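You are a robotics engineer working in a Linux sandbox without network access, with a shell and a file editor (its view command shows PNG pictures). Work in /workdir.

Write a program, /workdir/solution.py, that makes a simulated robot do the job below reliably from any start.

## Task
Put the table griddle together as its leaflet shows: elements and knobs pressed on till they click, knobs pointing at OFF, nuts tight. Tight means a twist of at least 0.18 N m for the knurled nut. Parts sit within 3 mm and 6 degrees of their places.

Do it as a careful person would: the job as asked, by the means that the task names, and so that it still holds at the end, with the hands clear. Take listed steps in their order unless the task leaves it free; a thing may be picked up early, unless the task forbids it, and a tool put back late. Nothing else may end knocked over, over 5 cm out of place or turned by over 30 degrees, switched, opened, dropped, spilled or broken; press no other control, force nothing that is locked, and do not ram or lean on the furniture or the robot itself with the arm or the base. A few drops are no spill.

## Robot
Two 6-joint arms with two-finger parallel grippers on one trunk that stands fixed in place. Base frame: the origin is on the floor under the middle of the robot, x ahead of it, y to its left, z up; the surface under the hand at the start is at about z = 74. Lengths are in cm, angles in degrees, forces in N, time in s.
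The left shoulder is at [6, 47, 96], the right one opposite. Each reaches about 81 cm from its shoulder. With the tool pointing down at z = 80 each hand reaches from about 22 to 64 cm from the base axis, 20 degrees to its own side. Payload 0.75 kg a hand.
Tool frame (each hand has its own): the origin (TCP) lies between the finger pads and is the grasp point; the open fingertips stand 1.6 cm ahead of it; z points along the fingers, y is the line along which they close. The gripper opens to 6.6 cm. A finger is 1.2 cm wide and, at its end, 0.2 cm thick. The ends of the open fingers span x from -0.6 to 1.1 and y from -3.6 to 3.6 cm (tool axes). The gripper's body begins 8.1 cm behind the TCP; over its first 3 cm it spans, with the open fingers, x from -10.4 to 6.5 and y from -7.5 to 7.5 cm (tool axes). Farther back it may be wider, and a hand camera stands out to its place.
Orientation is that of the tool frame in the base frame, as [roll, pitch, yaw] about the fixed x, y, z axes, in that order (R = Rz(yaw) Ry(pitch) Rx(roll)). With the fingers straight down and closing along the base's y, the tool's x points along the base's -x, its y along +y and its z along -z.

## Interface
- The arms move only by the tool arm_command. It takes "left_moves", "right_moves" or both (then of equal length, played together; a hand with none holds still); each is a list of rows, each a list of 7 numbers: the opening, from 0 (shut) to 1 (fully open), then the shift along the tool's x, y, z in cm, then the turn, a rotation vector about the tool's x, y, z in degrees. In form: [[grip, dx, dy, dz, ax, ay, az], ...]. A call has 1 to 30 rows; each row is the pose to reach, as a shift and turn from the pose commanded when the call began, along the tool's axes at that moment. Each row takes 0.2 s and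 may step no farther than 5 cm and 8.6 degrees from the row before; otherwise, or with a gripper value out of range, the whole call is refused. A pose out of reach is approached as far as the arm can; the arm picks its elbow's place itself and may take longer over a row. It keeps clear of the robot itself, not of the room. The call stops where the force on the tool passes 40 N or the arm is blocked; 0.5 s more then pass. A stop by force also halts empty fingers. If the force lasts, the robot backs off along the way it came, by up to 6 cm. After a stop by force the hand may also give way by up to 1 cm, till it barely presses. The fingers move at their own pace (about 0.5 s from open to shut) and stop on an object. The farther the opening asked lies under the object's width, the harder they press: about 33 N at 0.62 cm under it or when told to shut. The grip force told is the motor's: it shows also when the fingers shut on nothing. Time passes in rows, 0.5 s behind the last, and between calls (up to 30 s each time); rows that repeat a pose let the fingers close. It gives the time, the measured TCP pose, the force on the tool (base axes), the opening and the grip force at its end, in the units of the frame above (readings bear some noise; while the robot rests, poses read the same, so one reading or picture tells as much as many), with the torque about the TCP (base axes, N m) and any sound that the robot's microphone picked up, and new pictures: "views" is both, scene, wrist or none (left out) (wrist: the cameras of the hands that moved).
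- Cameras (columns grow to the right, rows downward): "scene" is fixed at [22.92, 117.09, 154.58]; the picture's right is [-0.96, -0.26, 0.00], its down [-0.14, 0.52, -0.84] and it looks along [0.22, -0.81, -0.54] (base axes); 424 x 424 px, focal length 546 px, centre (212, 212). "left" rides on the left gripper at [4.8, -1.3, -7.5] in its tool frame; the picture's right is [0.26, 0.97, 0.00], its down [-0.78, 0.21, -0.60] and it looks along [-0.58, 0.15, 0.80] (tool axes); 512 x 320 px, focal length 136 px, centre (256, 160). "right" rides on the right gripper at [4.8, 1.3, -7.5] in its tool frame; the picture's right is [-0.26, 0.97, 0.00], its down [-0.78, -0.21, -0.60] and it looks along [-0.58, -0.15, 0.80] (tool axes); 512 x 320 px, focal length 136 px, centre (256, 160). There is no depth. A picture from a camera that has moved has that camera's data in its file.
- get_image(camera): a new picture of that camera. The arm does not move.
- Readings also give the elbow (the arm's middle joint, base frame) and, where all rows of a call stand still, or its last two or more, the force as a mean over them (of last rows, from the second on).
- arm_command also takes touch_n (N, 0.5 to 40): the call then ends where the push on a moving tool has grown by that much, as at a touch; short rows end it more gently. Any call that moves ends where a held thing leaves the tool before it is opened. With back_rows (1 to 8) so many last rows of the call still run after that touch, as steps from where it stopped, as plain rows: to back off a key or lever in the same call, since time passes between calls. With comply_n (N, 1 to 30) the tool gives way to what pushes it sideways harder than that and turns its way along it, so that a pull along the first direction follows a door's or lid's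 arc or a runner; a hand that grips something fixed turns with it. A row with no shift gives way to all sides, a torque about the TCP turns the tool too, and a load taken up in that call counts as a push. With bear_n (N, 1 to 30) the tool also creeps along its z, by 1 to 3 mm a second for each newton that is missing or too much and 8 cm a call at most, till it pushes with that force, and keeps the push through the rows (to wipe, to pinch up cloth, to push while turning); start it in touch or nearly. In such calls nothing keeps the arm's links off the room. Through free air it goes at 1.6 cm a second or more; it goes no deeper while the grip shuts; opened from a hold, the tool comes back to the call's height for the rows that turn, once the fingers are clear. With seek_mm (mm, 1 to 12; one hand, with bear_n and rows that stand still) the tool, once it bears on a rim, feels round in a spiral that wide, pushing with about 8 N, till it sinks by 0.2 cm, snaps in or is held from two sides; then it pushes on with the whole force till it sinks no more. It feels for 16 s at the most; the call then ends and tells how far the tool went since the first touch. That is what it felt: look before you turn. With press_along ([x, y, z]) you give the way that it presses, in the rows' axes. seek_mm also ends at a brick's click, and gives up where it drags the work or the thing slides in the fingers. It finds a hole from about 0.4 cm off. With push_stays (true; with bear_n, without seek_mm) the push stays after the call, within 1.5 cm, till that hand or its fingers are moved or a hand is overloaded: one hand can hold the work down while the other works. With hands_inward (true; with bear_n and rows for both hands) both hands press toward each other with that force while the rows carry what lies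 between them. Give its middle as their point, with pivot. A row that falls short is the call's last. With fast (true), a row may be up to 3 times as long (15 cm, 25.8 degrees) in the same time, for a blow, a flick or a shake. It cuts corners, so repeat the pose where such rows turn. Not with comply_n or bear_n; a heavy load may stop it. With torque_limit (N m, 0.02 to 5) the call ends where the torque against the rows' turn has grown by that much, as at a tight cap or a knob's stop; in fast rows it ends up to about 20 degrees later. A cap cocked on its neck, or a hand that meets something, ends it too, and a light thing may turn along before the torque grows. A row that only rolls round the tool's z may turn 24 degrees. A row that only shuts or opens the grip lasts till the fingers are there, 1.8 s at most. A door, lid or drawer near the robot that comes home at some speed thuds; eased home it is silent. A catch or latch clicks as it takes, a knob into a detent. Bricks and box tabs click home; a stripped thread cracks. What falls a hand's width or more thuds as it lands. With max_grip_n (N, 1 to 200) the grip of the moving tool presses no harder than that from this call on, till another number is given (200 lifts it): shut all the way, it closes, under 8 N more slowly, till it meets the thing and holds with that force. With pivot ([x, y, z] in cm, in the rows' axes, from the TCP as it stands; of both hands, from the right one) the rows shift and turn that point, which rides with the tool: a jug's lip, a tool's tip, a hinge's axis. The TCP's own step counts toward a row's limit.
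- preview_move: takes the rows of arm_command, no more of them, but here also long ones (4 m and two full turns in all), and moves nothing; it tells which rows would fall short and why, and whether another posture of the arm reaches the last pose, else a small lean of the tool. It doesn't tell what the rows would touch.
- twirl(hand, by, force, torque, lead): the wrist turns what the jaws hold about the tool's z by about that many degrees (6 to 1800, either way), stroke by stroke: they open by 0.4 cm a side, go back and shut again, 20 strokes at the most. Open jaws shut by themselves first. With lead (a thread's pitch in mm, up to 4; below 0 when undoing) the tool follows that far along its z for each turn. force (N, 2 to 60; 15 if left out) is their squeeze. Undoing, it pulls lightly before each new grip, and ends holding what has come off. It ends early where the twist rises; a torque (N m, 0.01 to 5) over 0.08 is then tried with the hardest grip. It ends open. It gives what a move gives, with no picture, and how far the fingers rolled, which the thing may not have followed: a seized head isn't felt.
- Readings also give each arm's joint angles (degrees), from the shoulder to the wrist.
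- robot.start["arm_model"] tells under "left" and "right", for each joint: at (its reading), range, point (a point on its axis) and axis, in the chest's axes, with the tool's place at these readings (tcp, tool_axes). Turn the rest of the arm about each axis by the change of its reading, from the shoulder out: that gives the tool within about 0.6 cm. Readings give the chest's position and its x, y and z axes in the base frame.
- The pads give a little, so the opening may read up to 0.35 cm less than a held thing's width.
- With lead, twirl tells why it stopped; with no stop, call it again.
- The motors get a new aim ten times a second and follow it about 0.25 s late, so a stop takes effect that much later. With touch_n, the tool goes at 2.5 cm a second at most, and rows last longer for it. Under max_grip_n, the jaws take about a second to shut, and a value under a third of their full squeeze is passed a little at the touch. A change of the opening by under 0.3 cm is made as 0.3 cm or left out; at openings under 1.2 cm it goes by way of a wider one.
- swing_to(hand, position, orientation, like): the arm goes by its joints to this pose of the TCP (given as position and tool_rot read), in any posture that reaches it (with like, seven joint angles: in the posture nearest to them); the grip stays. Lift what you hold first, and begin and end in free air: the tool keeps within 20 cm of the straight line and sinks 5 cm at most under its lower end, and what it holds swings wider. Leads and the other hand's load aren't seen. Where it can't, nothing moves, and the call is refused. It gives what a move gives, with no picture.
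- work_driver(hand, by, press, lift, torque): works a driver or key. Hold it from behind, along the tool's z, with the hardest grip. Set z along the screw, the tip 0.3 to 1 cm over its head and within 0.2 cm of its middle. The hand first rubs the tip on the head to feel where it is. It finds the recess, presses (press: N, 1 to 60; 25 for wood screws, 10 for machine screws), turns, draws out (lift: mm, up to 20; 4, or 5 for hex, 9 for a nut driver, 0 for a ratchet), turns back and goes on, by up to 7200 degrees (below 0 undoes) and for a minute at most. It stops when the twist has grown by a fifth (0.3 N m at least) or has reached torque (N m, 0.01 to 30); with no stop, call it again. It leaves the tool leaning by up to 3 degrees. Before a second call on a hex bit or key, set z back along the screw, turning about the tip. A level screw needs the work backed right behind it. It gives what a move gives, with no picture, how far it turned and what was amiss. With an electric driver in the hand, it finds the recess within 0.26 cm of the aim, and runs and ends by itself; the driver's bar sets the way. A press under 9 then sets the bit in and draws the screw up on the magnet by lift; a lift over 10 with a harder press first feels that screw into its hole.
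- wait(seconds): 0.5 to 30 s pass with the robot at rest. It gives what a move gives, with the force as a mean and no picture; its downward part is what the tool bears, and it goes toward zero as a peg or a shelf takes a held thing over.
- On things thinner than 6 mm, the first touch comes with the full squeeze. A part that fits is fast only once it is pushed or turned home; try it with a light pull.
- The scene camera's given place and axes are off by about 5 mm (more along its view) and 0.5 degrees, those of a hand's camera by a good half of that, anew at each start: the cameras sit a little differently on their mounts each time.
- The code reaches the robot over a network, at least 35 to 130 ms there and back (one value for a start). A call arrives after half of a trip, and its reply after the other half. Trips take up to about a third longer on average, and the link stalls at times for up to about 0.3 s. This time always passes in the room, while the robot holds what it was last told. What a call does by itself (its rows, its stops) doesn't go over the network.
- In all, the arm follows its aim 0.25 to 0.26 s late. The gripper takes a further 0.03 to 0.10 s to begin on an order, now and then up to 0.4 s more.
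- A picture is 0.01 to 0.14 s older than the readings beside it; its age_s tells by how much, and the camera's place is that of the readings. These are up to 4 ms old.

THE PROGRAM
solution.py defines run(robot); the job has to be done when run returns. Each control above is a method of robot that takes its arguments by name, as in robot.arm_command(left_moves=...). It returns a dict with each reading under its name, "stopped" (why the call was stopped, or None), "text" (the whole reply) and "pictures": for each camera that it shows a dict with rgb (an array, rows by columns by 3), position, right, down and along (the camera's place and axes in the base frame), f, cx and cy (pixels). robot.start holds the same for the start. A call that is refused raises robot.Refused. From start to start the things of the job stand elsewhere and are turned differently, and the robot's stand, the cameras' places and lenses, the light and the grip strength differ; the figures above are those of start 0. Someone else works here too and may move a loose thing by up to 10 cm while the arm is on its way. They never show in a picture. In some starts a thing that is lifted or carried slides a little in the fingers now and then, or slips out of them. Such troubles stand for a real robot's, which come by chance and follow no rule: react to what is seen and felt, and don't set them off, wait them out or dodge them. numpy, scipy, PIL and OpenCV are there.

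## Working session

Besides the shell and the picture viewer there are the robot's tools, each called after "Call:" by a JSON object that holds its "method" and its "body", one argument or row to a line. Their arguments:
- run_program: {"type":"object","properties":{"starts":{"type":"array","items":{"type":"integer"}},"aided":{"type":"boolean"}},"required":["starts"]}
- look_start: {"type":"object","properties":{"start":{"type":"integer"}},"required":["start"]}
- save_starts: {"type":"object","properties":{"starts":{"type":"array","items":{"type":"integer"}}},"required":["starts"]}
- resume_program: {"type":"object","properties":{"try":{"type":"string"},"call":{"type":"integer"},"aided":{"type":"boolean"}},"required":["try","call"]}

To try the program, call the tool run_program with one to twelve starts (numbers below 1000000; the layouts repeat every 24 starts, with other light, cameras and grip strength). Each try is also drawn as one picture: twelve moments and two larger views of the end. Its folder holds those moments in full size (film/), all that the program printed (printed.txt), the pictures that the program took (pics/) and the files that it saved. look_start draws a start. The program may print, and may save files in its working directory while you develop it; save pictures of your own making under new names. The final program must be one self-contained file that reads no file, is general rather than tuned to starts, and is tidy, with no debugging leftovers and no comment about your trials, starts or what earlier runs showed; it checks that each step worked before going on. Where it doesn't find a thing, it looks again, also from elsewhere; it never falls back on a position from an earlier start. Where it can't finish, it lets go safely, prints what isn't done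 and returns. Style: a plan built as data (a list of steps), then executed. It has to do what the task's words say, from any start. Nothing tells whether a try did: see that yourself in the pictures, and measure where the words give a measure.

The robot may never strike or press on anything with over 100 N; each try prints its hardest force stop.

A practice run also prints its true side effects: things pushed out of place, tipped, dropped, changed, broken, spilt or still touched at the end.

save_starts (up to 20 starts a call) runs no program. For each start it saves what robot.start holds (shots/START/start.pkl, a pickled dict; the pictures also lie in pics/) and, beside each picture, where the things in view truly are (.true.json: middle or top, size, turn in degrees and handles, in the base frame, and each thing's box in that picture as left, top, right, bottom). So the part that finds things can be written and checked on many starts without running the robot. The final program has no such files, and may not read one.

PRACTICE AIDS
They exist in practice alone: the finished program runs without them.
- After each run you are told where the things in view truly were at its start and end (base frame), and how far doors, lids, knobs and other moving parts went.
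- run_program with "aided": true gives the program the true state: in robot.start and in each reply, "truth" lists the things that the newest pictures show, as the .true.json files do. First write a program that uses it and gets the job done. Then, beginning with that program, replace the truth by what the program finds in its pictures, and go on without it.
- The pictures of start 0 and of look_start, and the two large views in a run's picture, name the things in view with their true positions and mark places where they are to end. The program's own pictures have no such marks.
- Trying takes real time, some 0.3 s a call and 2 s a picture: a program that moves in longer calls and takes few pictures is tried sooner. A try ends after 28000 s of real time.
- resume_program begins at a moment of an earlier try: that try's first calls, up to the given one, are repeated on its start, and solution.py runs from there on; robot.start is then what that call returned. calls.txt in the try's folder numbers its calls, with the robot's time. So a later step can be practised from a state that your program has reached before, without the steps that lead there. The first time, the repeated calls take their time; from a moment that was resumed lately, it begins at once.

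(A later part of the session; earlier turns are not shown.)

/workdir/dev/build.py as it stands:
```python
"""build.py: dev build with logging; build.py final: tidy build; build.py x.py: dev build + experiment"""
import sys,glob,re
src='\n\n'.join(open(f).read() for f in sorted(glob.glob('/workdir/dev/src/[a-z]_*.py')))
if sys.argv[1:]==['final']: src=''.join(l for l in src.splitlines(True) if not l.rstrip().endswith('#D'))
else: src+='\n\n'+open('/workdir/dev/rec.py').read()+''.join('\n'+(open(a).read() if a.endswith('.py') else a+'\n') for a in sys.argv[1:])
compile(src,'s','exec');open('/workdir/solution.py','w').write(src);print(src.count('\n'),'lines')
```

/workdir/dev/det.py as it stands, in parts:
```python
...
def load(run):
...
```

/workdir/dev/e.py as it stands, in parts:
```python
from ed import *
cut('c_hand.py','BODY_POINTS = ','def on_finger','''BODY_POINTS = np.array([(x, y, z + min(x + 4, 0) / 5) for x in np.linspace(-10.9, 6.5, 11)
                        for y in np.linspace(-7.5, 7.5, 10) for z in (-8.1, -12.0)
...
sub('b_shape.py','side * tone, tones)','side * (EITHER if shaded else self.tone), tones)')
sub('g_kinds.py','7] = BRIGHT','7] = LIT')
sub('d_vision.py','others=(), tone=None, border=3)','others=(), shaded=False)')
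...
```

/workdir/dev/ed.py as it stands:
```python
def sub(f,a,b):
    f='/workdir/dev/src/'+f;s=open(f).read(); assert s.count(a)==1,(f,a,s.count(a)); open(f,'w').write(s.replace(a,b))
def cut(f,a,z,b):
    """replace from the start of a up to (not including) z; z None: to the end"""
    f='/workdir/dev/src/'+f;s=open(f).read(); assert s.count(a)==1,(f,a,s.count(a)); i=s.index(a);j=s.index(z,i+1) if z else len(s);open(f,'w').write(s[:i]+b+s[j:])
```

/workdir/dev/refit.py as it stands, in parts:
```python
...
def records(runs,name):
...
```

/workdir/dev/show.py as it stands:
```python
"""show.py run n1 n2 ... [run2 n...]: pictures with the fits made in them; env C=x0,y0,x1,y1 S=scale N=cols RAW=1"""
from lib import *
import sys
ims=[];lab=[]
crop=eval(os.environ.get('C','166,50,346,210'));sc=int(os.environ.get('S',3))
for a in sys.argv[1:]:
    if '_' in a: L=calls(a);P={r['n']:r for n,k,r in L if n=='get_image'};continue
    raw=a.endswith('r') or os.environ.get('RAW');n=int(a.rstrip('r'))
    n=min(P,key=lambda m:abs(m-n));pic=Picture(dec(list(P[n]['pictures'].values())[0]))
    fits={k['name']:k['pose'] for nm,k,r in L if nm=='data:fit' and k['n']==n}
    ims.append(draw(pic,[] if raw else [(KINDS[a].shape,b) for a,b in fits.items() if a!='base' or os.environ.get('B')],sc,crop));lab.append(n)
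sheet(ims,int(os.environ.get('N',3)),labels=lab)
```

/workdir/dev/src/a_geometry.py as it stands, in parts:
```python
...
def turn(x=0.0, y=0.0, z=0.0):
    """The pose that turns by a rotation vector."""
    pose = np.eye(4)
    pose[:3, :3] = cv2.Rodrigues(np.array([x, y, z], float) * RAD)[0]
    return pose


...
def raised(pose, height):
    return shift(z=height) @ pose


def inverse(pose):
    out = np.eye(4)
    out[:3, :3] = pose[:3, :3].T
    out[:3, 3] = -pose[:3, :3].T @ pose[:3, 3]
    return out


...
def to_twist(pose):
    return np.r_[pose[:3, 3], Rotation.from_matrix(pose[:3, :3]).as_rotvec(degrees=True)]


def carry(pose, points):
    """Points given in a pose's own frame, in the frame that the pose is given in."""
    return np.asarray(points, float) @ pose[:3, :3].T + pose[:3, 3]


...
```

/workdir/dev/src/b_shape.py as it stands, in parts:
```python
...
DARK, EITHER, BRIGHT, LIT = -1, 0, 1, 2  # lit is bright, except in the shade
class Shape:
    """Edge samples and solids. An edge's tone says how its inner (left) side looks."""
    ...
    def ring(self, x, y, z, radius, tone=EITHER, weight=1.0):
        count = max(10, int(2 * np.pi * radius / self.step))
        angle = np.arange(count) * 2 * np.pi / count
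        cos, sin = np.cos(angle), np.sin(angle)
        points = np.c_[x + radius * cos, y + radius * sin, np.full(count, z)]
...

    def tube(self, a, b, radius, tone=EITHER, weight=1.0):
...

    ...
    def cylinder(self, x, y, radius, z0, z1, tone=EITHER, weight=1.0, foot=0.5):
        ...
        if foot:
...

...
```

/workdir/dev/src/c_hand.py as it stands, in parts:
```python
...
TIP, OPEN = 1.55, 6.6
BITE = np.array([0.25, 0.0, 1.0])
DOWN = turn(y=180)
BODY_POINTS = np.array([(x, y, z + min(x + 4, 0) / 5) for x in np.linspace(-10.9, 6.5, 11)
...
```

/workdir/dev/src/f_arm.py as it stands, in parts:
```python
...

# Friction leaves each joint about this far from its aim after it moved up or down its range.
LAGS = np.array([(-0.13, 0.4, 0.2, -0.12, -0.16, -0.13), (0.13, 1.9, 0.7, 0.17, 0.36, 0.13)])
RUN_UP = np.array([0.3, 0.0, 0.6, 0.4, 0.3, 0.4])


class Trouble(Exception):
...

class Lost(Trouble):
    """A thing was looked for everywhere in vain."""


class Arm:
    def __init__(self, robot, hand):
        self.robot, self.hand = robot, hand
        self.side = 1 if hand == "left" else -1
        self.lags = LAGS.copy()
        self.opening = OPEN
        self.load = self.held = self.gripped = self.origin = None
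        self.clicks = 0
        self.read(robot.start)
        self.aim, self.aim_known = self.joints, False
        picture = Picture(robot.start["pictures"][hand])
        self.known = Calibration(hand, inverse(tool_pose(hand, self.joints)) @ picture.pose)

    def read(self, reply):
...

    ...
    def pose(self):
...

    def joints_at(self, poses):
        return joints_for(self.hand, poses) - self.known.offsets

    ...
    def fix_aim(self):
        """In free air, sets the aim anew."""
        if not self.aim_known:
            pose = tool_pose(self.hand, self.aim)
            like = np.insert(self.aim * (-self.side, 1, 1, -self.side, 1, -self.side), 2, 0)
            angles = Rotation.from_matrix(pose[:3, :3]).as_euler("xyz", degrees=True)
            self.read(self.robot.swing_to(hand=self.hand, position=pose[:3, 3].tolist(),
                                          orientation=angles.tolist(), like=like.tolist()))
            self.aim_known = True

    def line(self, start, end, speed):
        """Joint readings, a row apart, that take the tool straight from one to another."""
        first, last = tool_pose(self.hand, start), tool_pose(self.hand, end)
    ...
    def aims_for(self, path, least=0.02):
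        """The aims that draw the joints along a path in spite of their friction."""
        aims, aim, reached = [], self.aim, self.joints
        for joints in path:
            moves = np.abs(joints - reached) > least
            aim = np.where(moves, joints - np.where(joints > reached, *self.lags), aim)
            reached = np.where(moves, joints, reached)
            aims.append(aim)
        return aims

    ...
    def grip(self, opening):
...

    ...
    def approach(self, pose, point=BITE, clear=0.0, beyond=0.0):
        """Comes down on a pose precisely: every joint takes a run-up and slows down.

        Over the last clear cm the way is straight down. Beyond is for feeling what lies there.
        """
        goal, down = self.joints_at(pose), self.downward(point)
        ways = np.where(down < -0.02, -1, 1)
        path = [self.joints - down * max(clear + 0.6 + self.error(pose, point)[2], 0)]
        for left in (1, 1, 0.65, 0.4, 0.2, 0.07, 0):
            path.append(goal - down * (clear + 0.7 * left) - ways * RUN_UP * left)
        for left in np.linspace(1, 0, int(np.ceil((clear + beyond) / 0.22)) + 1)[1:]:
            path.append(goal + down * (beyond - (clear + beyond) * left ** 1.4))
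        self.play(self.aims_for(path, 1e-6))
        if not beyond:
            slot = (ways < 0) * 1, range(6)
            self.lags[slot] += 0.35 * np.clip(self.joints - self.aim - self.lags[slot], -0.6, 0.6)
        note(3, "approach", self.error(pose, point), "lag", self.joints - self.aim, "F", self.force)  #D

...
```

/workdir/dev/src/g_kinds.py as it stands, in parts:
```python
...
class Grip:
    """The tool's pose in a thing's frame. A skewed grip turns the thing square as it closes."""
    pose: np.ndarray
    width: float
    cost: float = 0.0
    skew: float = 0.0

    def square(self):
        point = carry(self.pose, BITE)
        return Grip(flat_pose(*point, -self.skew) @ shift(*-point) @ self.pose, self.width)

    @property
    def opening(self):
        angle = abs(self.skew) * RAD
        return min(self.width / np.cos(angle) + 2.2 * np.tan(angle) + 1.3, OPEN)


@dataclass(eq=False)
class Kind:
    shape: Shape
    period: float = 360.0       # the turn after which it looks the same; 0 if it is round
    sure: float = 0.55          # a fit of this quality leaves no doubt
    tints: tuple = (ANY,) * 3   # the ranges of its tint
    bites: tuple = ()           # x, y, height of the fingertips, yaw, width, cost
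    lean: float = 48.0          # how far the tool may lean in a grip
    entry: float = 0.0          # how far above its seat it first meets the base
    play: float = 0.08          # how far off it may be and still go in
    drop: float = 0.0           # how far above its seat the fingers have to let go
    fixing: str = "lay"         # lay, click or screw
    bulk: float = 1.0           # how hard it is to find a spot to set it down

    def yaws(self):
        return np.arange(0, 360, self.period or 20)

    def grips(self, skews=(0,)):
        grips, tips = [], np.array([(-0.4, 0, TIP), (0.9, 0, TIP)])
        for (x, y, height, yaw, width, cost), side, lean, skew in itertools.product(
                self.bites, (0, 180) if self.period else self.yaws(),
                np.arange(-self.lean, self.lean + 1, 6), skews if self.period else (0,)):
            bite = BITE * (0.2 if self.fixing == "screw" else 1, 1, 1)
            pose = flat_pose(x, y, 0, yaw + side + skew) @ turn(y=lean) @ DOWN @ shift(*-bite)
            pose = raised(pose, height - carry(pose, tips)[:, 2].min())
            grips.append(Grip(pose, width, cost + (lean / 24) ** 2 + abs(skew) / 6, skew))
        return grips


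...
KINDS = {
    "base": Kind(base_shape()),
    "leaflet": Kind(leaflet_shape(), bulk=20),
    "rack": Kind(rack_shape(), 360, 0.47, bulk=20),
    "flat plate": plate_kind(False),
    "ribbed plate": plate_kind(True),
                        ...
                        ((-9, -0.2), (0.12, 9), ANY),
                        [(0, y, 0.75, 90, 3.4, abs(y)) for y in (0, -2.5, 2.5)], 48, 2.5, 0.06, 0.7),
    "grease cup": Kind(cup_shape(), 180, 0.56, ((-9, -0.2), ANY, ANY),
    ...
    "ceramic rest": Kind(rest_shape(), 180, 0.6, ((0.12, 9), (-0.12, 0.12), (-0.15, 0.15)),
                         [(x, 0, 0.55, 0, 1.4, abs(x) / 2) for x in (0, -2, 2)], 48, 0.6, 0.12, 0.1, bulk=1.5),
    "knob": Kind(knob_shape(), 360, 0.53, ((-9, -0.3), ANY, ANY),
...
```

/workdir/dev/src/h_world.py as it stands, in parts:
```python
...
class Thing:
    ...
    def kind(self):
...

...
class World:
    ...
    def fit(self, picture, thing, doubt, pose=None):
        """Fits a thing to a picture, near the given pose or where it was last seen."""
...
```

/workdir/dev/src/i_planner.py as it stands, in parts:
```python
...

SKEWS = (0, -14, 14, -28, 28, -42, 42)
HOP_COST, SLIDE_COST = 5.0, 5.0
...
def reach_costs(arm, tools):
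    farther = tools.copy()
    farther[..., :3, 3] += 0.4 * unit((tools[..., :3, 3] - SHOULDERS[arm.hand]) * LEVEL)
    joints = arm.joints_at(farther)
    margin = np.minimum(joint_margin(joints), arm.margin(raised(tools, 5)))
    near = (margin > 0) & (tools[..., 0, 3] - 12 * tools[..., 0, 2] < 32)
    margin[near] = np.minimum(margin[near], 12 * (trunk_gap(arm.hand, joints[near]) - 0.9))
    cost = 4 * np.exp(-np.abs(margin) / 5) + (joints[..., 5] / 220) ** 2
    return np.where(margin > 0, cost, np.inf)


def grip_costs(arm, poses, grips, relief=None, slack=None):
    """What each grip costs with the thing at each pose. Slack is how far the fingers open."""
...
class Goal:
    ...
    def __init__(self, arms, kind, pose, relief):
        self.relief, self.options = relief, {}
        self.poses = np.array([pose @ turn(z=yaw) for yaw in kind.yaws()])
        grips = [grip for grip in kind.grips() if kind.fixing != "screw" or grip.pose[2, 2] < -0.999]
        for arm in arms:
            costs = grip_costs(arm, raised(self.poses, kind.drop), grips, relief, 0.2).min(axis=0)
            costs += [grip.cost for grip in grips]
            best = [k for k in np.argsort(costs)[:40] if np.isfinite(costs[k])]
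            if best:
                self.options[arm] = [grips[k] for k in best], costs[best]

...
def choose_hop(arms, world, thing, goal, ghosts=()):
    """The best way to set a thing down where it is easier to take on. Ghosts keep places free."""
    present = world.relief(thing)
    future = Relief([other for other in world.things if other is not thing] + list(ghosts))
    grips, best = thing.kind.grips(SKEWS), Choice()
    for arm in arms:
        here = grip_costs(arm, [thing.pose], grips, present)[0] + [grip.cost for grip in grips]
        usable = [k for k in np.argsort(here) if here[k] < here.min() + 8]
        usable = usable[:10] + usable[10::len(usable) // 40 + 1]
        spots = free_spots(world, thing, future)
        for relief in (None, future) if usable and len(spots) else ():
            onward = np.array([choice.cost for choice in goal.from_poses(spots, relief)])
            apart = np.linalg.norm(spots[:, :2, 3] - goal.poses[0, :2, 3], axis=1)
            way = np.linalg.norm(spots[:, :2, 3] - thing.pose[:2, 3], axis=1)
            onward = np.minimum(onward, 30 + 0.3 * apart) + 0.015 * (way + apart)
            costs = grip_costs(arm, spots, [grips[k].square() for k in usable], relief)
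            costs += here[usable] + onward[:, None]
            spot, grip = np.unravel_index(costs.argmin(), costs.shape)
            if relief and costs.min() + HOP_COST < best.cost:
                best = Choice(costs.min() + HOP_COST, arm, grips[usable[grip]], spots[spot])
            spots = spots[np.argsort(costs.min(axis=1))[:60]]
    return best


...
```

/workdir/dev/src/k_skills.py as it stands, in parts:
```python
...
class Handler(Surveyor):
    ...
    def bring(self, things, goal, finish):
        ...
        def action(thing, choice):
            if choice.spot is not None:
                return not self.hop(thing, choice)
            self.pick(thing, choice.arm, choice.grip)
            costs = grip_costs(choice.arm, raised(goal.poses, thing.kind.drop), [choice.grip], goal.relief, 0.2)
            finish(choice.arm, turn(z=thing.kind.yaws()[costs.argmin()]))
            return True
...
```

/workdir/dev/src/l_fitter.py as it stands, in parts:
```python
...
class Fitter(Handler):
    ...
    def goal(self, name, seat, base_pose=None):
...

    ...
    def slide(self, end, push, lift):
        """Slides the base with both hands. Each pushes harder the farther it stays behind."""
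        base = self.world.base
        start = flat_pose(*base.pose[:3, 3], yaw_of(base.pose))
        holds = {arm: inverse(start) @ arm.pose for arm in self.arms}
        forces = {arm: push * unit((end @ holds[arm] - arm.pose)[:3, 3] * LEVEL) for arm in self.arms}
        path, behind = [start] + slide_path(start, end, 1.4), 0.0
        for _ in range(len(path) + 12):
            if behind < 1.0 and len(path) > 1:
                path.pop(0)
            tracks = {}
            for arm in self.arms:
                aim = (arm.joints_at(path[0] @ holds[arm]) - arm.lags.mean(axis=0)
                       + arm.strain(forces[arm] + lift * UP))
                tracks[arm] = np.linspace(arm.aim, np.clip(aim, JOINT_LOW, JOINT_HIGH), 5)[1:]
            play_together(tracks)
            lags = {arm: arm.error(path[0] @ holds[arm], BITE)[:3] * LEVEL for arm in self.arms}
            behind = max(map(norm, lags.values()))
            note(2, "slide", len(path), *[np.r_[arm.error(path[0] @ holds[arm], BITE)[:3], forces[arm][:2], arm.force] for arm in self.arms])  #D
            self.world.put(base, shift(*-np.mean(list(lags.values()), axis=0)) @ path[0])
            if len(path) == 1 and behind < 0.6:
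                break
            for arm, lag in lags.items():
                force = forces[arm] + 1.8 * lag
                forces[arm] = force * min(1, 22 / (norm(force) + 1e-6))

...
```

```bash
cd /workdir/dev && cp -r src src_bak1 && python - <<'E'
from ed import *
# ---- arm: posture-dependent lags, mishaps
sub('f_arm.py','''# Friction leaves each joint about this far from its aim after it moved up or down its range.
LAGS = np.array([(-0.13, 0.4, 0.2, -0.12, -0.16, -0.13), (0.13, 1.9, 0.7, 0.17, 0.36, 0.13)])
''','''# Friction leaves each joint about this far from its aim after it moved up or down its range.
# The arm's weight adds a sag that grows as it reaches out.
LAGS = np.array([(-0.13, 0.08, 0.13, -0.12, -0.3, -0.13), (0.13, 1.6, 0.6, 0.17, 0.08, 0.13)])
SAG = np.array([0.0, 0.6, 0.34, 0.0, 0.0, 0.0])
''')
sub('f_arm.py','''        self.lags = LAGS.copy()
''','''        self.friction = LAGS.copy()
        self.mishaps = []
''')
sub('f_arm.py','''    def joints_at(self, poses):''','''    @property
    def lags(self):
        return self.lags_at(self.joints)

    def lags_at(self, joints):
        return self.friction + SAG * max(joints[1] / 60, 0) ** 3

    def joints_at(self, poses):''')
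sub('f_arm.py','np.where(joints > reached, *self.lags), aim)','np.where(joints > reached, *self.lags_at(joints)), aim)')
sub('f_arm.py','self.lags[slot] += 0.35 * np.clip(self.joints - self.aim - self.lags[slot], -0.6, 0.6)','self.friction[slot] += 0.3 * np.clip(self.joints - self.aim - self.lags[slot], -0.3, 0.3)')
sub('f_arm.py','''            self.read(self.robot.swing_to(hand=self.hand, position=pose[:3, 3].tolist(),
                                          orientation=angles.tolist(), like=like.tolist()))
''','''            try:
                self.read(self.robot.swing_to(hand=self.hand, position=pose[:3, 3].tolist(),
                                              orientation=angles.tolist(), like=like.tolist()))
            except self.robot.Refused:
                return
''')
sub('f_arm.py','''class Lost(Trouble):
    """A thing was looked for everywhere in vain."""
''','''class Missing(Trouble):
    """A thing is not seen where it was."""

    def __init__(self, thing):
        super().__init__(f"the {thing.name} is not seen where it should be")
        self.thing = thing


class Impasse(Trouble):
    """Trying again would not help."""
''')
sub('l_fitter.py','''                aim = (arm.joints_at(path[0] @ holds[arm]) - arm.lags.mean(axis=0)''','''                aim = (arm.joints_at(path[0] @ holds[arm]) - arm.lags.mean(axis=0)''')
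# ---- planner
sub('i_planner.py','SKEWS = (0, -14, 14, -28, 28, -42, 42)','SKEWS = (0, -14, 14, -28, 28, -42, 42, -55, 55)')
sub('i_planner.py','''    return np.where(margin > 0, cost, np.inf)''','''    for pose in arm.mishaps:
        cost += 3 * (np.abs((tools - pose) * (5, 5, 5, 0.5)).max(axis=(-1, -2)) < 1)
    return np.where(margin > 0, cost, np.inf)''')
# ---- kinds: rim in place of drop
sub('g_kinds.py','''    drop: float = 0.0           # how far above its seat the fingers have to let go
''','''    rim: float = 0.0            # how far above its seat the fingertips have to stay
''')
sub('g_kinds.py','''    def grips(self''','''    def drop(self, grip_pose):
        """How far above its seat the fingers have to let go of it."""
        return max(self.rim - carry(grip_pose, TIPS)[:, 2].min(), 0)

    def grips(self''')
sub('g_kinds.py','''        grips, tips = [], np.array([(-0.4, 0, TIP), (0.9, 0, TIP)])
''','''        grips = []
''')
sub('g_kinds.py','carry(pose, tips)','carry(pose, TIPS)')
sub('c_hand.py','DOWN = turn(y=180)','TIPS = np.array([(-0.4, 0, TIP), (0.9, 0, TIP)])\nDOWN = turn(y=180)')
sub('g_kinds.py','48, 2.5, 0.06, 0.7),','48, 2.5, 0.06, 1.45),')
sub('g_kinds.py','[(x, 0, 0.55, 0, 1.4, abs(x) / 2) for x in (0, -2, 2)], 48, 0.6, 0.12, 0.1, bulk=1.5)','[(x, 0, 0.55, 0, 1.4, abs(x) / 2) for x in (0, -2, 2)], 48, 0.6, 0.12, 0.62, bulk=1.5)')
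sub('i_planner.py','''        self.poses = np.array([pose @ turn(z=yaw) for yaw in kind.yaws()])
        grips = [grip for grip in kind.grips() if kind.fixing != "screw" or grip.pose[2, 2] < -0.999]
''','''        grips = [grip for grip in kind.grips() if kind.fixing != "screw" or grip.pose[2, 2] < -0.999]
        self.poses = np.array([raised(pose, kind.drop(grips[0].pose)) @ turn(z=yaw) for yaw in kind.yaws()])
''')
sub('i_planner.py','grip_costs(arm, raised(self.poses, kind.drop), grips, relief, 0.2)','grip_costs(arm, self.poses, grips, relief, 0.2)')
sub('k_skills.py','raised(goal.poses, thing.kind.drop)','goal.poses')
E
W=190 sh lg.sh 023_start2 0 9999 1 | grep -v "SAID\|choose\|hold\|clear" | sed -n '12,200p' | awk '/peck/{if(++c%4>1)next} {print}' | head -90
```

```text
[74 118s] TROUBLE the grease cup is not seen where it should be
[78 128s] pick pin block right [29.89 -6.41 74.07] lean 6.0 skew 0 [59.99 37.48 93.92 -0.8 42.21 -34.78]
[84 138s] gripped 2.68 of 2.76 [0.23 -0.07 0.15 -0.11 0.38 0.13]
[86 140s] set down pin block [59. -32. 74.] -102.96
[94 154s] pick knob right [36.13 -8.25 73.92] lean 0.0 skew 0 [53.74 43.15 82.09 -5.33 53.36 17.97]
[100 163s] gripped 0.88 of 0.9 [-0.01 0.07 0.01 0.05 0.11 -0.38]
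[102 165s] set down knob [37.4 -32. 74.] 3.55
[110 179s] pick knob right [26.59 4.24 73.99] lean 6.0 skew 0 [71.67 52.58 63.01 -11.59 60.92 71.66]
[116 189s] gripped 0.88 of 0.9 [-0. 0.06 -0.11 -0.09 0.1 0.12]
[118 191s] set down knob [53. -23.6 74.] -128.97
[126 204s] pick knob left [31.82 9.85 73.91] lean 6.0 skew 0 [-56.5 35.37 97.14 4.07 42.93 -73.71]
[133 218s] gripped 0.88 of 0.9 [0.07 0.13 0.2 -0.31 0.17 -0.11]
[135 220s] set down knob [61.4 30.4 74.] -82.49
[143 232s] pick lock pin left [36.48 7.98 73.94] lean 0.0 skew 0 [-51.08 42.38 81.18 -3.69 53.79 7.8]
[149 243s] gripped 1.46 of 1.56 [-0.06 -0.15 -0.02 0.17 -0.11 -0.05]
[151 245s] set down lock pin [26.6 13.6 74.] 4.37
[159 255s] pick lock pin right [36.95 -22.36 73.99] lean 6.0 skew 0 [42.68 27.12 111.92 -13.75 36.95 67.77]
[166 269s] gripped 1.46 of 1.56 [0.05 -0.04 -0.02 0.13 0.08 -0.09]
[168 271s] set down lock pin [57.8 -26. 74.] 101.26
[170 276s] SLID False 0.57 0.68 1.54
[176 284s] pick grease cup right [36.91 -15.8 73.86] lean 12.0 skew 0 [52.26 35.68 96.55 -20.58 49.63 111.17]
[182 297s] gripped 3.28 of 3.4 [0.1 0.05 -0.07 -0. 0. -0.15]
[184 299s] set down grease cup [65. -39.2 74.] 6.46
[222 368s] base moved [34.54 -4.5 74.03] -85.32 [0.03 0.34 0.03 -0.23 0.19 -0.32]
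[222 368s] == step 2 cpu 38.03
[222 368s] pick ceramic rest right [61.99 -24.09 73.91] lean 18.0 skew 0 [29.84 61.96 47.43 -23.74 63.18 -105.08]
[228 381s] gripped 1.27 of 1.4 [0.15 -0.24 -0.48 0.43 0.2 0.03]
[236 399s] peck 0 offset [0. 0.] at [0.24 0.01 0.32 0.14 -0.1 -0.15] sunk 0.28
[239 409s] peck 3 offset [0.11 0.15] at [0.1 0.09 0.34 0.12 -0.28 -0.32] sunk 0.26
[240 412s] peck 4 offset [-0.21 -0.04] at [0.1 -0.3 0.32 0.11 -0.21 -0.43] sunk 0.28
[245 425s] peck 7 offset [-0.13 -0.25] at [0.03 -0.01 0.4 0.65 -0.72 -0.34] sunk 0.2
[246 429s] peck 8 offset [0.29 0.1] at [0.08 0.22 0.4 0.65 -0.51 -0.24] sunk 0.2
[251 442s] peck 11 offset [0.11 0.34] at [0.11 0.14 0.37 0.48 -0.25 -0.45] sunk 0.23
[252 445s] peck 12 offset [-0.32 -0.19] at [0.13 -0.11 0.39 0.87 -0.61 -0.87] sunk 0.21
[257 458s] peck 15 offset [-0.05 -0.41] at [0.14 -0.41 0.43 0.74 -0.51 -0.9] sunk 0.17
[258 461s] peck 16 offset [0.33 0.28] at [0.11 0.31 0.39 0.77 -0.57 -0.37] sunk 0.21
[261 471s] peck 19 offset [-0.02 0.47] at [0.13 0.48 0.45 1.15 -0.99 -0.89] sunk 0.15
[261 471s] TROUBLE the ceramic rest did not go in
[262 473s] set down ceramic rest [61.85 -24.22 74.] -39.63
[271 492s] pick ceramic rest right [62.04 -24.18 73.99] lean 12.0 skew 0 [27.19 63.54 42.77 -16.45 66.54 69.06]
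[277 507s] gripped 1.27 of 1.4 [0.06 0.15 -0.25 -0.24 -0.01 -0.07]
[284 522s] peck 0 offset [0. 0.] at [0.25 0.23 0.33 0.51 -0.4 0.11] sunk 0.27
[285 525s] sink 0 [-0.04 0.02 0.16 -0.15 -0.06 0.02] [-2.3 -4.5 7.9]
[286 526s] sink 2 [0.01 0.13 0.16 0.15 -0.13 -0.02] [-1.7 -3.5 8.]
[291 531s] CHECK ceramic rest seated 0.88 astray 0.87 share 0.8 [-0.05 -0.02 -0.02 -0.52 0.36 -0.07]
[291 531s] == step 3 cpu 42.13
[291 531s] pick ceramic rest right [74.44 -29.97 74.] lean 42.0 skew 28 [22.98 65.16 48.88 -43.4 33.06 57.68]
[297 543s] gripped 1.29 of 1.4 [0.16 0.12 -0.16 0. 0.37 0.05]
[299 545s] set down ceramic rest [50.6 -15.2 74.] 112.07
[307 558s] pick ceramic rest right [50.84 -14.86 73.89] lean 6.0 skew 0 [34.74 53.04 63.85 1.68 59.78 98.4]
[314 572s] gripped 1.27 of 1.4 [-0.02 0.12 -0.23 -0.37 -0.15 0.25]
[319 582s] SLID False 0.58 0.67 0.54
[322 588s] sink 0 [0.34 -0. 0.21 0.4 -0.55 -0.3] [-1.1 -1.5 7.8]
[323 589s] sink 2 [0.33 0. 0.16 0.29 -0.56 -0.3] [-2.6 -3.1 12.2]
[328 595s] CHECK ceramic rest seated 0.74 astray 0.82 share 0.82 [-0.1 0.4 -0.07 2.26 6.39 0.52]
[328 595s] == step 4 cpu 44.44
[328 595s] pick heating element right [50.43 -29.38 74.] lean 12.0 skew 0 [25.88 36.96 97.01 -16. 34.86 40.15]
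[334 606s] gripped 3.51 of 3.6 [0.2 0.16 0.14 0.04 0.05 -0.38]
[341 620s] peck 0 offset [0. 0.] at [0.05 0.04 0.13 0.03 -0.19 -0.03] sunk 0.52
[342 622s] press 10 [0.04 0.05 0.11] [-1. -3.5 14.5]
[343 623s] press 16 [0. 0.04 0.06] [-2.4 -5.4 22.3]
[344 624s] press 21 [-0.02 0.01 -0.02] [-1.9 -3.4 23.3]
[349 629s] CHECK heating element seated 0.83 astray 0.83 share 0.75 [0.01 0.03 -0.02 -0.04 -0.19 -0.21]
[349 629s] == step 5 cpu 45.74
[349 629s] pick heating element right [29.23 -23.23 73.95] lean 12.0 skew 0 [41.35 20.73 131.32 19.75 20.8 106.83]
[355 642s] gripped 3.51 of 3.6 [-0.09 -0.11 0.04 0.26 0.05 -0.17]
[363 661s] peck 0 offset [0. 0.] at [0.11 0.01 0.26 -0.08 -0.25 -0.01] sunk 0.39
[364 663s] press 10 [0.04 -0.02 0.13] [3.7 2.8 12.4]
[365 664s] press 16 [0.04 -0.03 0.11] [1.6 2.2 17.8]
[366 666s] press 21 [0.04 -0.02 0.1] [3.4 2.3 22.7]
[367 667s] press 25 [0.04 -0.03 0.09] [5.7 7.1 25.3]
[368 668s] press 28 [0.04 0. 0.08] [4.8 4.8 26.5]
[369 670s] press 31 [0.04 0.01 0.03] [7. 7. 27.]
[374 675s] CHECK heating element seated 0.63 astray 0.67 share 0.93 [0.01 -0. 0.11 -1.81 0.53 -0.16]
[374 675s] == step 6 cpu 46.89
[374 675s] work pose [34.65 -4.33] -85.45 14.26 14.26 14.26 14.26
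[374 675s] == step 7 cpu 50.71
[374 675s] pick ribbed plate left [32.78 25.93 73.99] lean 0.0 skew 0 [-45.14 18.69 131.21 -3.69 27.46 37.04]
[381 695s] gripped 0.66 of 0.6 [0.19 -0.2 0.1 0.15 0.52 0.14]
[388 708s] sink 0 [0.05 -0.03 -0.04 -0.01 0.06 0.12] [-4.8 7.1 6.]
[393 713s] CHECK ribbed plate seated 0.67 astray 0.72 share 0.3 [-0.1 -0.06 0.11 -0.6 0.01 0.09]
[393 713s] == step 8 cpu 52.07
[393 713s] pick flat plate left [50.15 28.24 73.97] lean 18.0 skew 0 [-17.75 31. 108.68 -32.32 34. 89.88]
[399 723s] gripped 0.65 of 0.6 [0.08 -0.07 0.04 0.26 0.09 -0.09]
[407 740s] peck 1 offset [-0.05 0.05] at [0.04 -0.02 0.28 -0.18 -0.02 0.43] sunk 0.32
[408 744s] peck 2 offset [0.01 -0.1] at [0.03 -0.11 0.26 -0.28 0.08 0.19] sunk 0.34
[408 744s] sink 0 [0.03 -0.11 0.26 -0.28 0.08 0.19] [-2.6 6.3 8.6]
[409 745s] sink 2 [0.07 -0.15 -0.01 -0.37 -0.02 0.2] [0.5 1. 14.3]
[414 750s] CHECK flat plate seated 0.54 astray 0.63 share 0.28 [0.02 -0.34 0.18 1.48 1.28 1.72]
[414 750s] == step 9 cpu 53.47
```

```bash
cd /workdir/dev && python build.py && C=176,60,336,200 S=3 N=3 python show.py 023_start2 291r 328r 328; ls ../runs/023_start2; cat ../runs/023_start2/*.json 2>/dev/null | head -c 600
```

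```text
2201 lines
calls.pkl
calls.txt
film
film.png
log.txt
pics
printed.txt
solution.py
state_1.pkl
state_10.pkl
state_11.pkl
state_12.pkl
state_13.pkl
state_2.pkl
state_3.pkl
state_4.pkl
state_5.pkl
state_6.pkl
state_7.pkl
state_8.pkl
state_9.pkl
```

View /workdir/v/a.png

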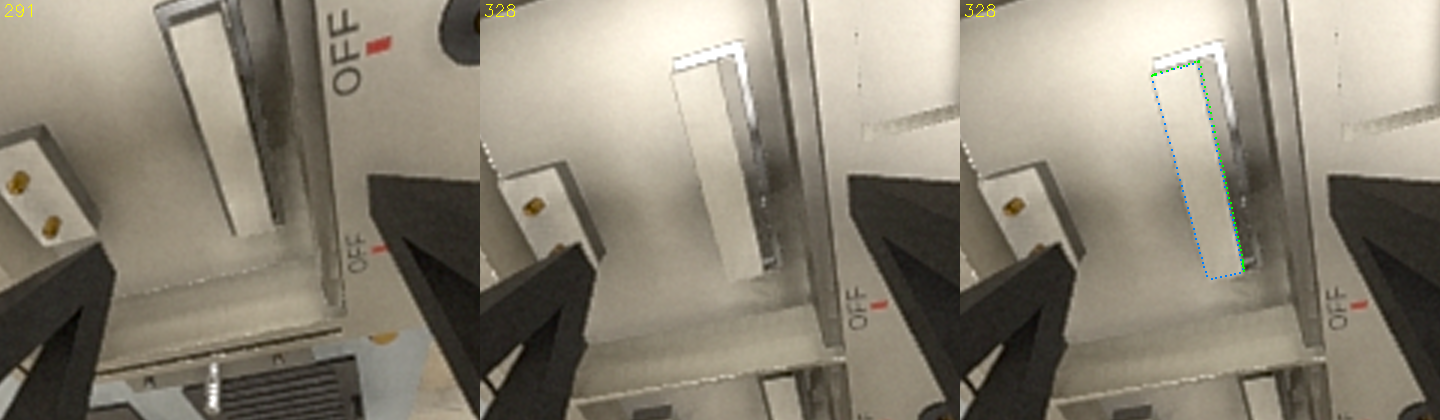

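```bash
cd /workdir/dev && grep -h -A1 "SLID" ../runs/023*/log.txt | grep -v "^--" | sed 's/ sd .*//; s/  */ /g' | cut -c1-150 | paste - - | cut -c1-210; grep -h CHECK ../runs/023*/log.txt | sed 's/  */ /g' | cut -c14-150
```

```text
1 [182 300s] SLID False 0.48 0.6 0.81	2 [182 300s] measure lock pin q 0.48 share 0.41 surprise 1.61 [-0.07 0. 0.11 -0.08 0.56 -0.06]
1 [184 306s] SLID False 0.59 0.69 2.0	2 [184 306s] measure lock pin q 0.59 share 0.41 surprise 2.31 [-0.13 -0.09 0.06 -2.02 2.86 -0.03]
1 [231 388s] SLID False 0.4 0.56 1.08	2 [231 388s] measure ceramic rest q 0.4 share 0.44 surprise 0.66 [ 0.02 0.01 0.01 0.03 -0.2 0.48]
1 [166 272s] SLID False 0.63 0.72 3.99	2 [166 272s] measure lock pin q 0.63 share 0.4 surprise 0.98 [ 0.05 -0.05 0.05 -0.77 -0.69 -0. ]
1 [168 275s] SLID True 0.65 0.77 4.58	2 [168 275s] measure lock pin q 0.77 share 0.44 surprise 4.94 [ 0.21 -0.38 1.28 -14.16 -17.61 -0.61]
1 [200 349s] SLID True 0.64 0.84 2.67	2 [200 349s] measure ceramic rest q 0.84 share 0.33 surprise 2.18 [-0.82 0.1 0.02 -0.03 1.05 -0.78]
1 [170 276s] SLID False 0.57 0.68 1.54	2 [170 276s] measure lock pin q 0.57 share 0.37 surprise 1.02 [-0.01 0.03 0.06 0.06 -0.51 -0.03]
1 [319 582s] SLID False 0.58 0.67 0.54	2 [319 582s] measure ceramic rest q 0.58 share 0.57 surprise 2.01 [-0.02 -0.03 0.03 0.38 2.55 0.98]
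1 [445 801s] SLID False 0.57 0.66 1.4	2 [445 801s] measure lock pin q 0.57 share 0.39 surprise 1.03 [ 0.01 -0.01 0.07 0.18 0.05 -0.01]
CHECK ceramic rest seated 0.76 astray 0.78 share 0.82 [-0.2 0.01 -0.14 1.26 3.24 -0.46]
CHECK ceramic rest seated 0.81 astray 0.82 share 0.8 [-0.03 -0.02 -0.03 -0.76 0.58 -0.07]
CHECK ceramic rest seated 0.87 astray 0.89 share 0.83 [-0.17 0.01 0.11 -0.64 1.67 -0.29]
CHECK ceramic rest seated 0.85 astray 0.88 share 0.83 [ 0.06 0.04 0.11 3.23 -1.83 -0.28]
CHECK heating element seated 0.72 astray 0.72 share 0.73 [ 0.01 0.05 -0.04 -0.34 -0.39 -0.35]
CHECK heating element seated 0.8 astray 0.81 share 0.8 [ 0.01 0.03 -0.06 -0.47 -0.67 -0.03]
CHECK ribbed plate seated 0.67 astray 0.71 share 0.45 [-0.29 -0.37 0.35 0.56 -0.24 -0.03]
CHECK flat plate seated 0.61 astray 0.78 share 0.14 [-0.27 -0.39 0.26 0.59 -0.54 -0.6 ]
CHECK ceramic rest seated 0.82 astray 0.88 share 0.82 [-0.3 -0.02 -0.41 2.17 2.33 -0.37]
CHECK ceramic rest seated 0.88 astray 0.87 share 0.8 [-0.05 -0.02 -0.02 -0.52 0.36 -0.07]
CHECK ceramic rest seated 0.74 astray 0.82 share 0.82 [-0.1 0.4 -0.07 2.26 6.39 0.52]
CHECK heating element seated 0.83 astray 0.83 share 0.75 [ 0.01 0.03 -0.02 -0.04 -0.19 -0.21]
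CHECK heating element seated 0.63 astray 0.67 share 0.93 [ 0.01 -0. 0.11 -1.81 0.53 -0.16]
CHECK ribbed plate seated 0.67 astray 0.72 share 0.3 [-0.1 -0.06 0.11 -0.6 0.01 0.09]
CHECK flat plate seated 0.54 astray 0.63 share 0.28 [ 0.02 -0.34 0.18 1.48 1.28 1.72]
CHECK lock pin seated 0.59 astray 0.71 share 0.97 [-0.08 0.02 -0.44 3.24 5.84 0.67]
CHECK lock pin seated 0.6 astray 0.74 share 0.98 [-0.19 -0.07 -0.67 5.2 2.51 -0.38]
CHECK side handle seated 0.74 astray 0.72 share 0.74 [-0.04 0.02 0.38 3.53 -3.65 0.65]
CHECK side handle seated 0.66 astray 0.67 share 0.86 [-0.12 -0.27 0.5 -4.17 -0.7 -0.32]
```

```bash
cd /workdir/dev && grep -h "CHECK lock\|CHECK flat" ../runs/023_start2/log.txt ../runs/023_start10/log.txt | cut -c1-40; grep -l "SLID True 0.64" ../runs/023*/log.txt; C=226,110,296,180 S=5 N=4 python show.py 023_start2 $(grep -h "CHECK lock" ../runs/023_start2/log.txt | sed 's/0 \[\([0-9]*\) .*/\1r \1/') 445r 445 023_start16 166r 166
```

```text
0 [414 750s] CHECK flat plate seated 0.5
0 [436 785s] CHECK lock pin seated 0.59 
0 [458 820s] CHECK lock pin seated 0.6 a
../runs/023_start17/log.txt
```

View /workdir/v/a.png

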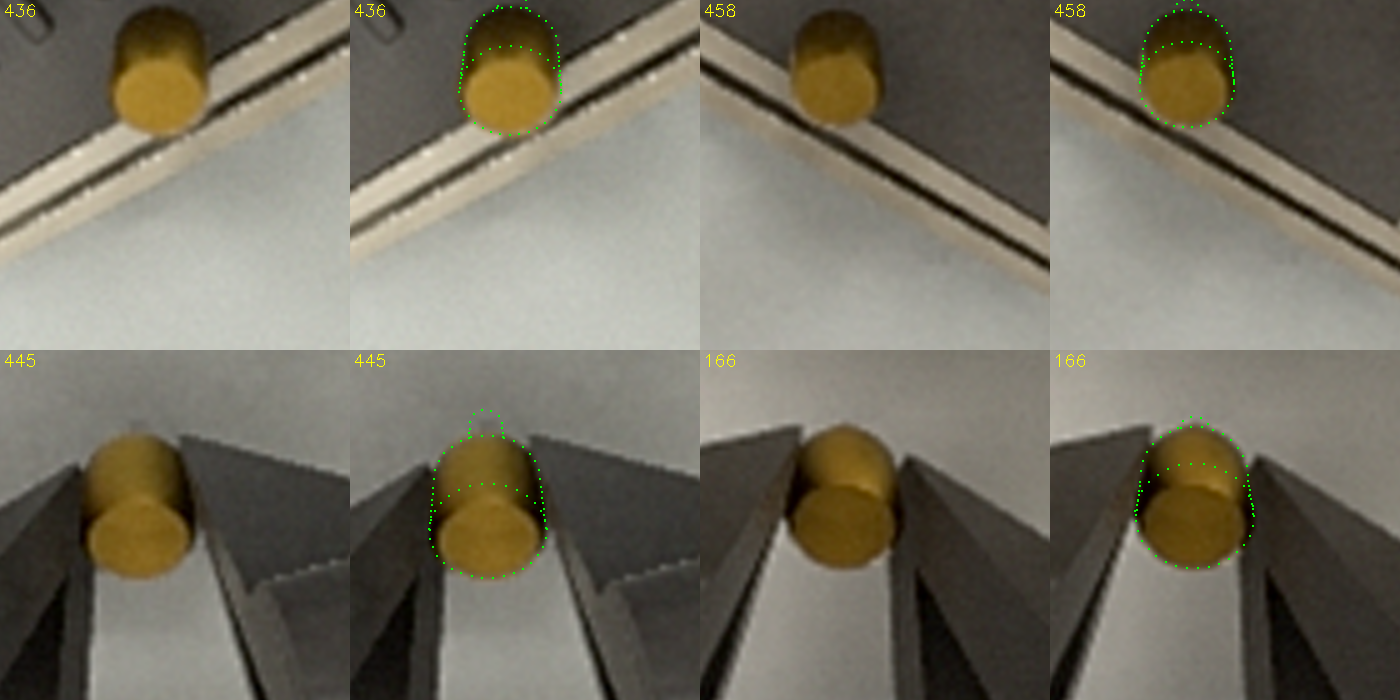

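```bash
cd /workdir/dev && cat refit.py | head -30; sed -n 36,70p src/b_shape.py
```

```text
from lib import *
import sys
def records(runs,name):
    for run in sorted(os.path.basename(p) for a in runs for p in glob.glob(f'../runs/{a}*')):
        L=calls(run);P={r['n']:r for n,k,r in L if n=='get_image'}
        for nm,k,r in L:
            if nm=='data:fit' and k['name']==name and 'doubt' in k:
                p=Picture(dec(P[k['n']]['pictures'][k['hand']]));i=int(k['hand']=='right');p.pose=k['cam'];p.covered=finger_mask(p,k['mount'][i],k['width'][i])
                w=World();w.things=[Thing(*o) for o in k['others']];k['run']=run;k['inhand']=k['doubt'][4,4]>2
                t=Thing(name,p.pose@k['expected'],level=None if k['inhand'] else 74)
                w.things.insert(0 if name=='base' else 99,t)
                yield p,w,t,k
        cos, sin = np.cos(angle), np.sin(angle)
        points = np.c_[x + radius * cos, y + radius * sin, np.full(count, z)]
        self.add(points, np.c_[-sin, cos, 0 * cos], tone, weight)

    def tube(self, a, b, radius, tone=EITHER, weight=1.0):
        self.line(a, b, tone, weight, radius)
        self.line(b, a, tone, weight, radius)

    def solid(self, x0, x1, y0, y1, z0, z1):
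        box = np.sort([[x0, y0, z0], [x1, y1, z1]], axis=0)
        self.boxes = np.concatenate([self.boxes, box[None]])

    def box(self, x0, x1, y0, y1, z0, z1, foot=0.5):
        self.solid(x0, x1, y0, y1, z0, z1)
        self.rect(x0, x1, y0, y1, z1)
        if foot:
            self.rect(x0, x1, y0, y1, z0, weight=foot)
        for x, y in itertools.product((x0, x1), (y0, y1)):
            self.line((x, y, z0), (x, y, z1))

    def cylinder(self, x, y, radius, z0, z1, tone=EITHER, weight=1.0, foot=0.5):
        self.cylinders.append((x, y, radius, z0, z1))
        self.ring(x, y, z1, radius, weight=weight)
        if foot:
            self.ring(x, y, z0, radius, tone, weight * foot)
        self.tube((x, y, z0), (x, y, z1), radius, tone, weight)

    def hulls(self):
        """The corners of each solid."""
        circle = np.exp(np.arange(12) * 1j * np.pi / 6)
        return ([np.array(list(itertools.product(*box.T))) for box in self.boxes]
                + [np.array([(x + radius * c.real, y + radius * c.imag, z)
                             for c in circle for z in heights])
                   for x, y, radius, *heights in self.cylinders])
```

```bash
cd /workdir/dev && python - <<'E'
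from ed import *
sub('b_shape.py','''    def cylinder(self, x, y, radius, z0, z1, tone=EITHER, weight=1.0, foot=0.5):
        self.cylinders.append((x, y, radius, z0, z1))
        self.ring(x, y, z1, radius, weight=weight)
        if foot:
            self.ring(x, y, z0, radius, tone, weight * foot)
        self.tube((x, y, z0), (x, y, z1), radius, tone, weight)
''','''    def cylinder(self, x, y, radius, z0, z1, tone=EITHER, weight=1.0, foot=0.5, chamfer=0.0):
        self.cylinders.append((x, y, radius, z0, z1))
        self.ring(x, y, z1, radius - chamfer, weight=weight)
        if foot:
            self.ring(x, y, z0, radius, tone, weight * foot)
        self.tube((x, y, z0), (x, y, z1 - chamfer), radius, tone, weight)
''')
E
python build.py; cat > t.py <<'E'
from refit import *
def ev(R,name,shape,lab):
    KINDS[name].shape=shape;o={0:[],1:[]}
    for p,w,t,k in R:
        f=w.fit(p,t,k['doubt']);tw=to_twist(inverse(k['expected'])@f.pose)
        o[int(k['inhand'])].append((f.quality,f.surprise,tw[2]))
    print(lab,*[np.mean(o[i],axis=0).round(3).tolist() for i in (0,1)],flush=True)
R=[r for r in records(['023'],'lock pin') if r[3]['q']>0.45][::2];print(len(R))
for r,c,z0,z1,sw in ((0.78,0,1.85,3.07,.4),(0.78,.06,1.85,3.07,.4),(0.78,.1,1.85,3.07,.4),(0.78,.14,1.85,3.07,.4),(0.75,.1,1.85,3.07,.4),(0.75,.1,1.85,3.15,.4),(0.78,.12,1.85,3.15,.4),(0.75,.1,1.95,3.15,.4),(0.75,.1,1.85,3.25,.4),(0.75,.1,1.75,3.07,.4),(0.72,.07,1.85,3.15,.4)):
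    s=Shape(step=0.15);s.cylinder(0,0,r,z0,z1,foot=1,chamfer=c);s.cylinder(0,0,0.27,0.25,z0,weight=sw);ev(R,'lock pin',s,(r,c,z0,z1))
E
timeout 400 python t.py
```

```text
2201 lines
26
(0.78, 0, 1.85, 3.07) [0.613, 1.56, -0.186] [0.608, 1.246, 0.036]
(0.78, 0.06, 1.85, 3.07) [0.602, 1.773, -0.054] [0.592, 2.167, 0.112]
(0.78, 0.1, 1.85, 3.07) [0.622, 1.825, 0.012] [0.64, 2.959, 0.145]
(0.78, 0.14, 1.85, 3.07) [0.625, 1.879, 0.115] [0.59, 2.816, 0.185]
(0.75, 0.1, 1.85, 3.07) [0.611, 2.338, 0.176] [0.556, 3.007, 0.173]
(0.75, 0.1, 1.85, 3.15) [0.646, 2.116, 0.114] [0.661, 2.722, 0.15]
(0.78, 0.12, 1.85, 3.15) [0.659, 1.515, -0.004] [0.702, 2.145, 0.11]
(0.75, 0.1, 1.95, 3.15) [0.608, 2.137, 0.137] [0.556, 2.796, 0.142]
(0.75, 0.1, 1.85, 3.25) [0.675, 1.619, 0.014] [0.728, 1.745, 0.065]
(0.75, 0.1, 1.75, 3.07) [0.648, 2.301, 0.154] [0.67, 2.975, 0.183]
(0.72, 0.07, 1.85, 3.15) [0.613, 2.582, 0.198] [0.605, 2.986, 0.16]
```

```bash
cd /workdir/dev && python - <<'E'
import json,glob
seen={}
for f in glob.glob('/workdir/shots/*/pics/*.true.json')[:40]:
    d=json.load(open(f));d=d if isinstance(d,list) else d.get('things',d)
    for t in d:
        n=t['name'].rstrip('0123456789 ')
        if n not in seen: seen[n]=1;print({k:v for k,v in t.items() if 'box' not in k})
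E
cat > t.py <<'E'
from refit import *
from scipy.optimize import minimize
R=[r for r in records(['023'],'lock pin') if r[3]['q']>0.45][::2];print(len(R))
def ev(x):
    r,c,z0,z1=x
    s=Shape(step=0.15);s.cylinder(0,0,r,z0,z1,foot=1,chamfer=c);s.cylinder(0,0,0.27,0.25,z0,weight=.4)
    KINDS['lock pin'].shape=s;o={0:[],1:[]}
    for p,w,t,k in R:
        f=w.fit(p,t,k['doubt']);tw=to_twist(inverse(k['expected'])@f.pose)
        o[int(k['inhand'])].append((f.quality,f.surprise,tw[2]))
    m=[np.mean(o[i],axis=0) for i in (0,1)]
    print(x,*[a.round(3).tolist() for a in m],flush=True)
for x in ((0.78,.12,1.85,3.25),(0.78,.12,1.8,3.2),(0.8,.12,1.8,3.2),(0.8,.14,1.85,3.2),(0.78,.12,1.7,3.1),(0.8,.12,1.75,3.1),(0.78,.1,1.8,3.15),(0.78,.12,1.75,3.2)): ev(x)
E
timeout 400 python t.py
```

```text
{'name': 'griddle base', 'centre': [54.7, -11.6, 77.5], 'size': [35.2, 19.7, 7.0], 'yaw': 90.0, 'tilt': 0, 'foot_top_z': [74.0, 81.0]}
{'name': 'long splash guard', 'centre': [40.1, -45.5, 77.7], 'size': [25.0, 0.3, 6.2], 'yaw': -4.0, 'tilt': 2, 'foot_top_z': [74.6, 80.8]}
{'name': 'grease cup', 'centre': [34.0, -26.7, 75.4], 'size': [5.2, 3.4, 2.8], 'yaw': -61.0, 'tilt': 0, 'foot_top_z': [74.0, 76.8]}
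{'name': 'ceramic rest', 'centre': [64.4, -32.5, 74.6], 'size': [7.0, 1.4, 1.2], 'yaw': 17.0, 'tilt': 0, 'foot_top_z': [74.0, 75.2]}
{'name': 'ribbed plate', 'centre': [37.8, 16.2, 75.3], 'size': [12.3, 12.4, 2.6], 'yaw': -167.0, 'tilt': 0, 'foot_top_z': [74.0, 76.6]}
{'name': 'lock pin', 'centre': [36.3, 0.6, 75.5], 'size': [1.6, 1.6, 3.1], 'yaw': -153.0, 'tilt': 0, 'foot_top_z': [74.0, 77.1]}
{'name': 'side handle', 'centre': [36.4, 28.3, 74.7], 'size': [3.4, 9.6, 1.4], 'yaw': -94.0, 'tilt': 0, 'foot_top_z': [74.0, 75.4]}
{'name': 'short splash guard', 'centre': [32.2, -48.1, 77.7], 'size': [12.0, 0.3, 6.2], 'yaw': -4.0, 'tilt': 2, 'foot_top_z': [74.6, 80.8]}
{'name': 'flat plate', 'centre': [53.8, 15.9, 75.3], 'size': [12.3, 12.4, 2.6], 'yaw': 180.0, 'tilt': 0, 'foot_top_z': [74.0, 76.6]}
{'name': 'heating element', 'centre': [32.7, -36.4, 74.7], 'size': [9.1, 9.5, 1.6], 'yaw': -90.0, 'tilt': 0, 'foot_top_z': [73.9, 75.5]}
{'name': 'knurled nut', 'centre': [67.6, 31.8, 74.6], 'size': [2.6, 2.6, 1.3], 'yaw': 43.0, 'tilt': 0, 'foot_top_z': [74.0, 75.3]}
26
(0.78, 0.12, 1.85, 3.25) [0.681, 1.306, -0.094] [0.744, 1.254, 0.016]
(0.78, 0.12, 1.8, 3.2) [0.688, 1.179, -0.062] [0.753, 1.285, 0.042]
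(0.8, 0.12, 1.8, 3.2) [0.675, 1.707, -0.159] [0.743, 1.318, -0.015]
(0.8, 0.14, 1.85, 3.2) [0.679, 1.413, -0.088] [0.743, 1.34, 0.047]
(0.78, 0.12, 1.7, 3.1) [0.691, 1.342, -0.002] [0.758, 1.733, 0.096]
(0.8, 0.12, 1.75, 3.1) [0.672, 1.633, -0.093] [0.74, 1.793, 0.06]
(0.78, 0.1, 1.8, 3.15) [0.663, 1.477, -0.073] [0.729, 1.922, 0.055]
(0.78, 0.12, 1.75, 3.2) [0.693, 1.138, -0.076] [0.762, 1.01, 0.02]
```

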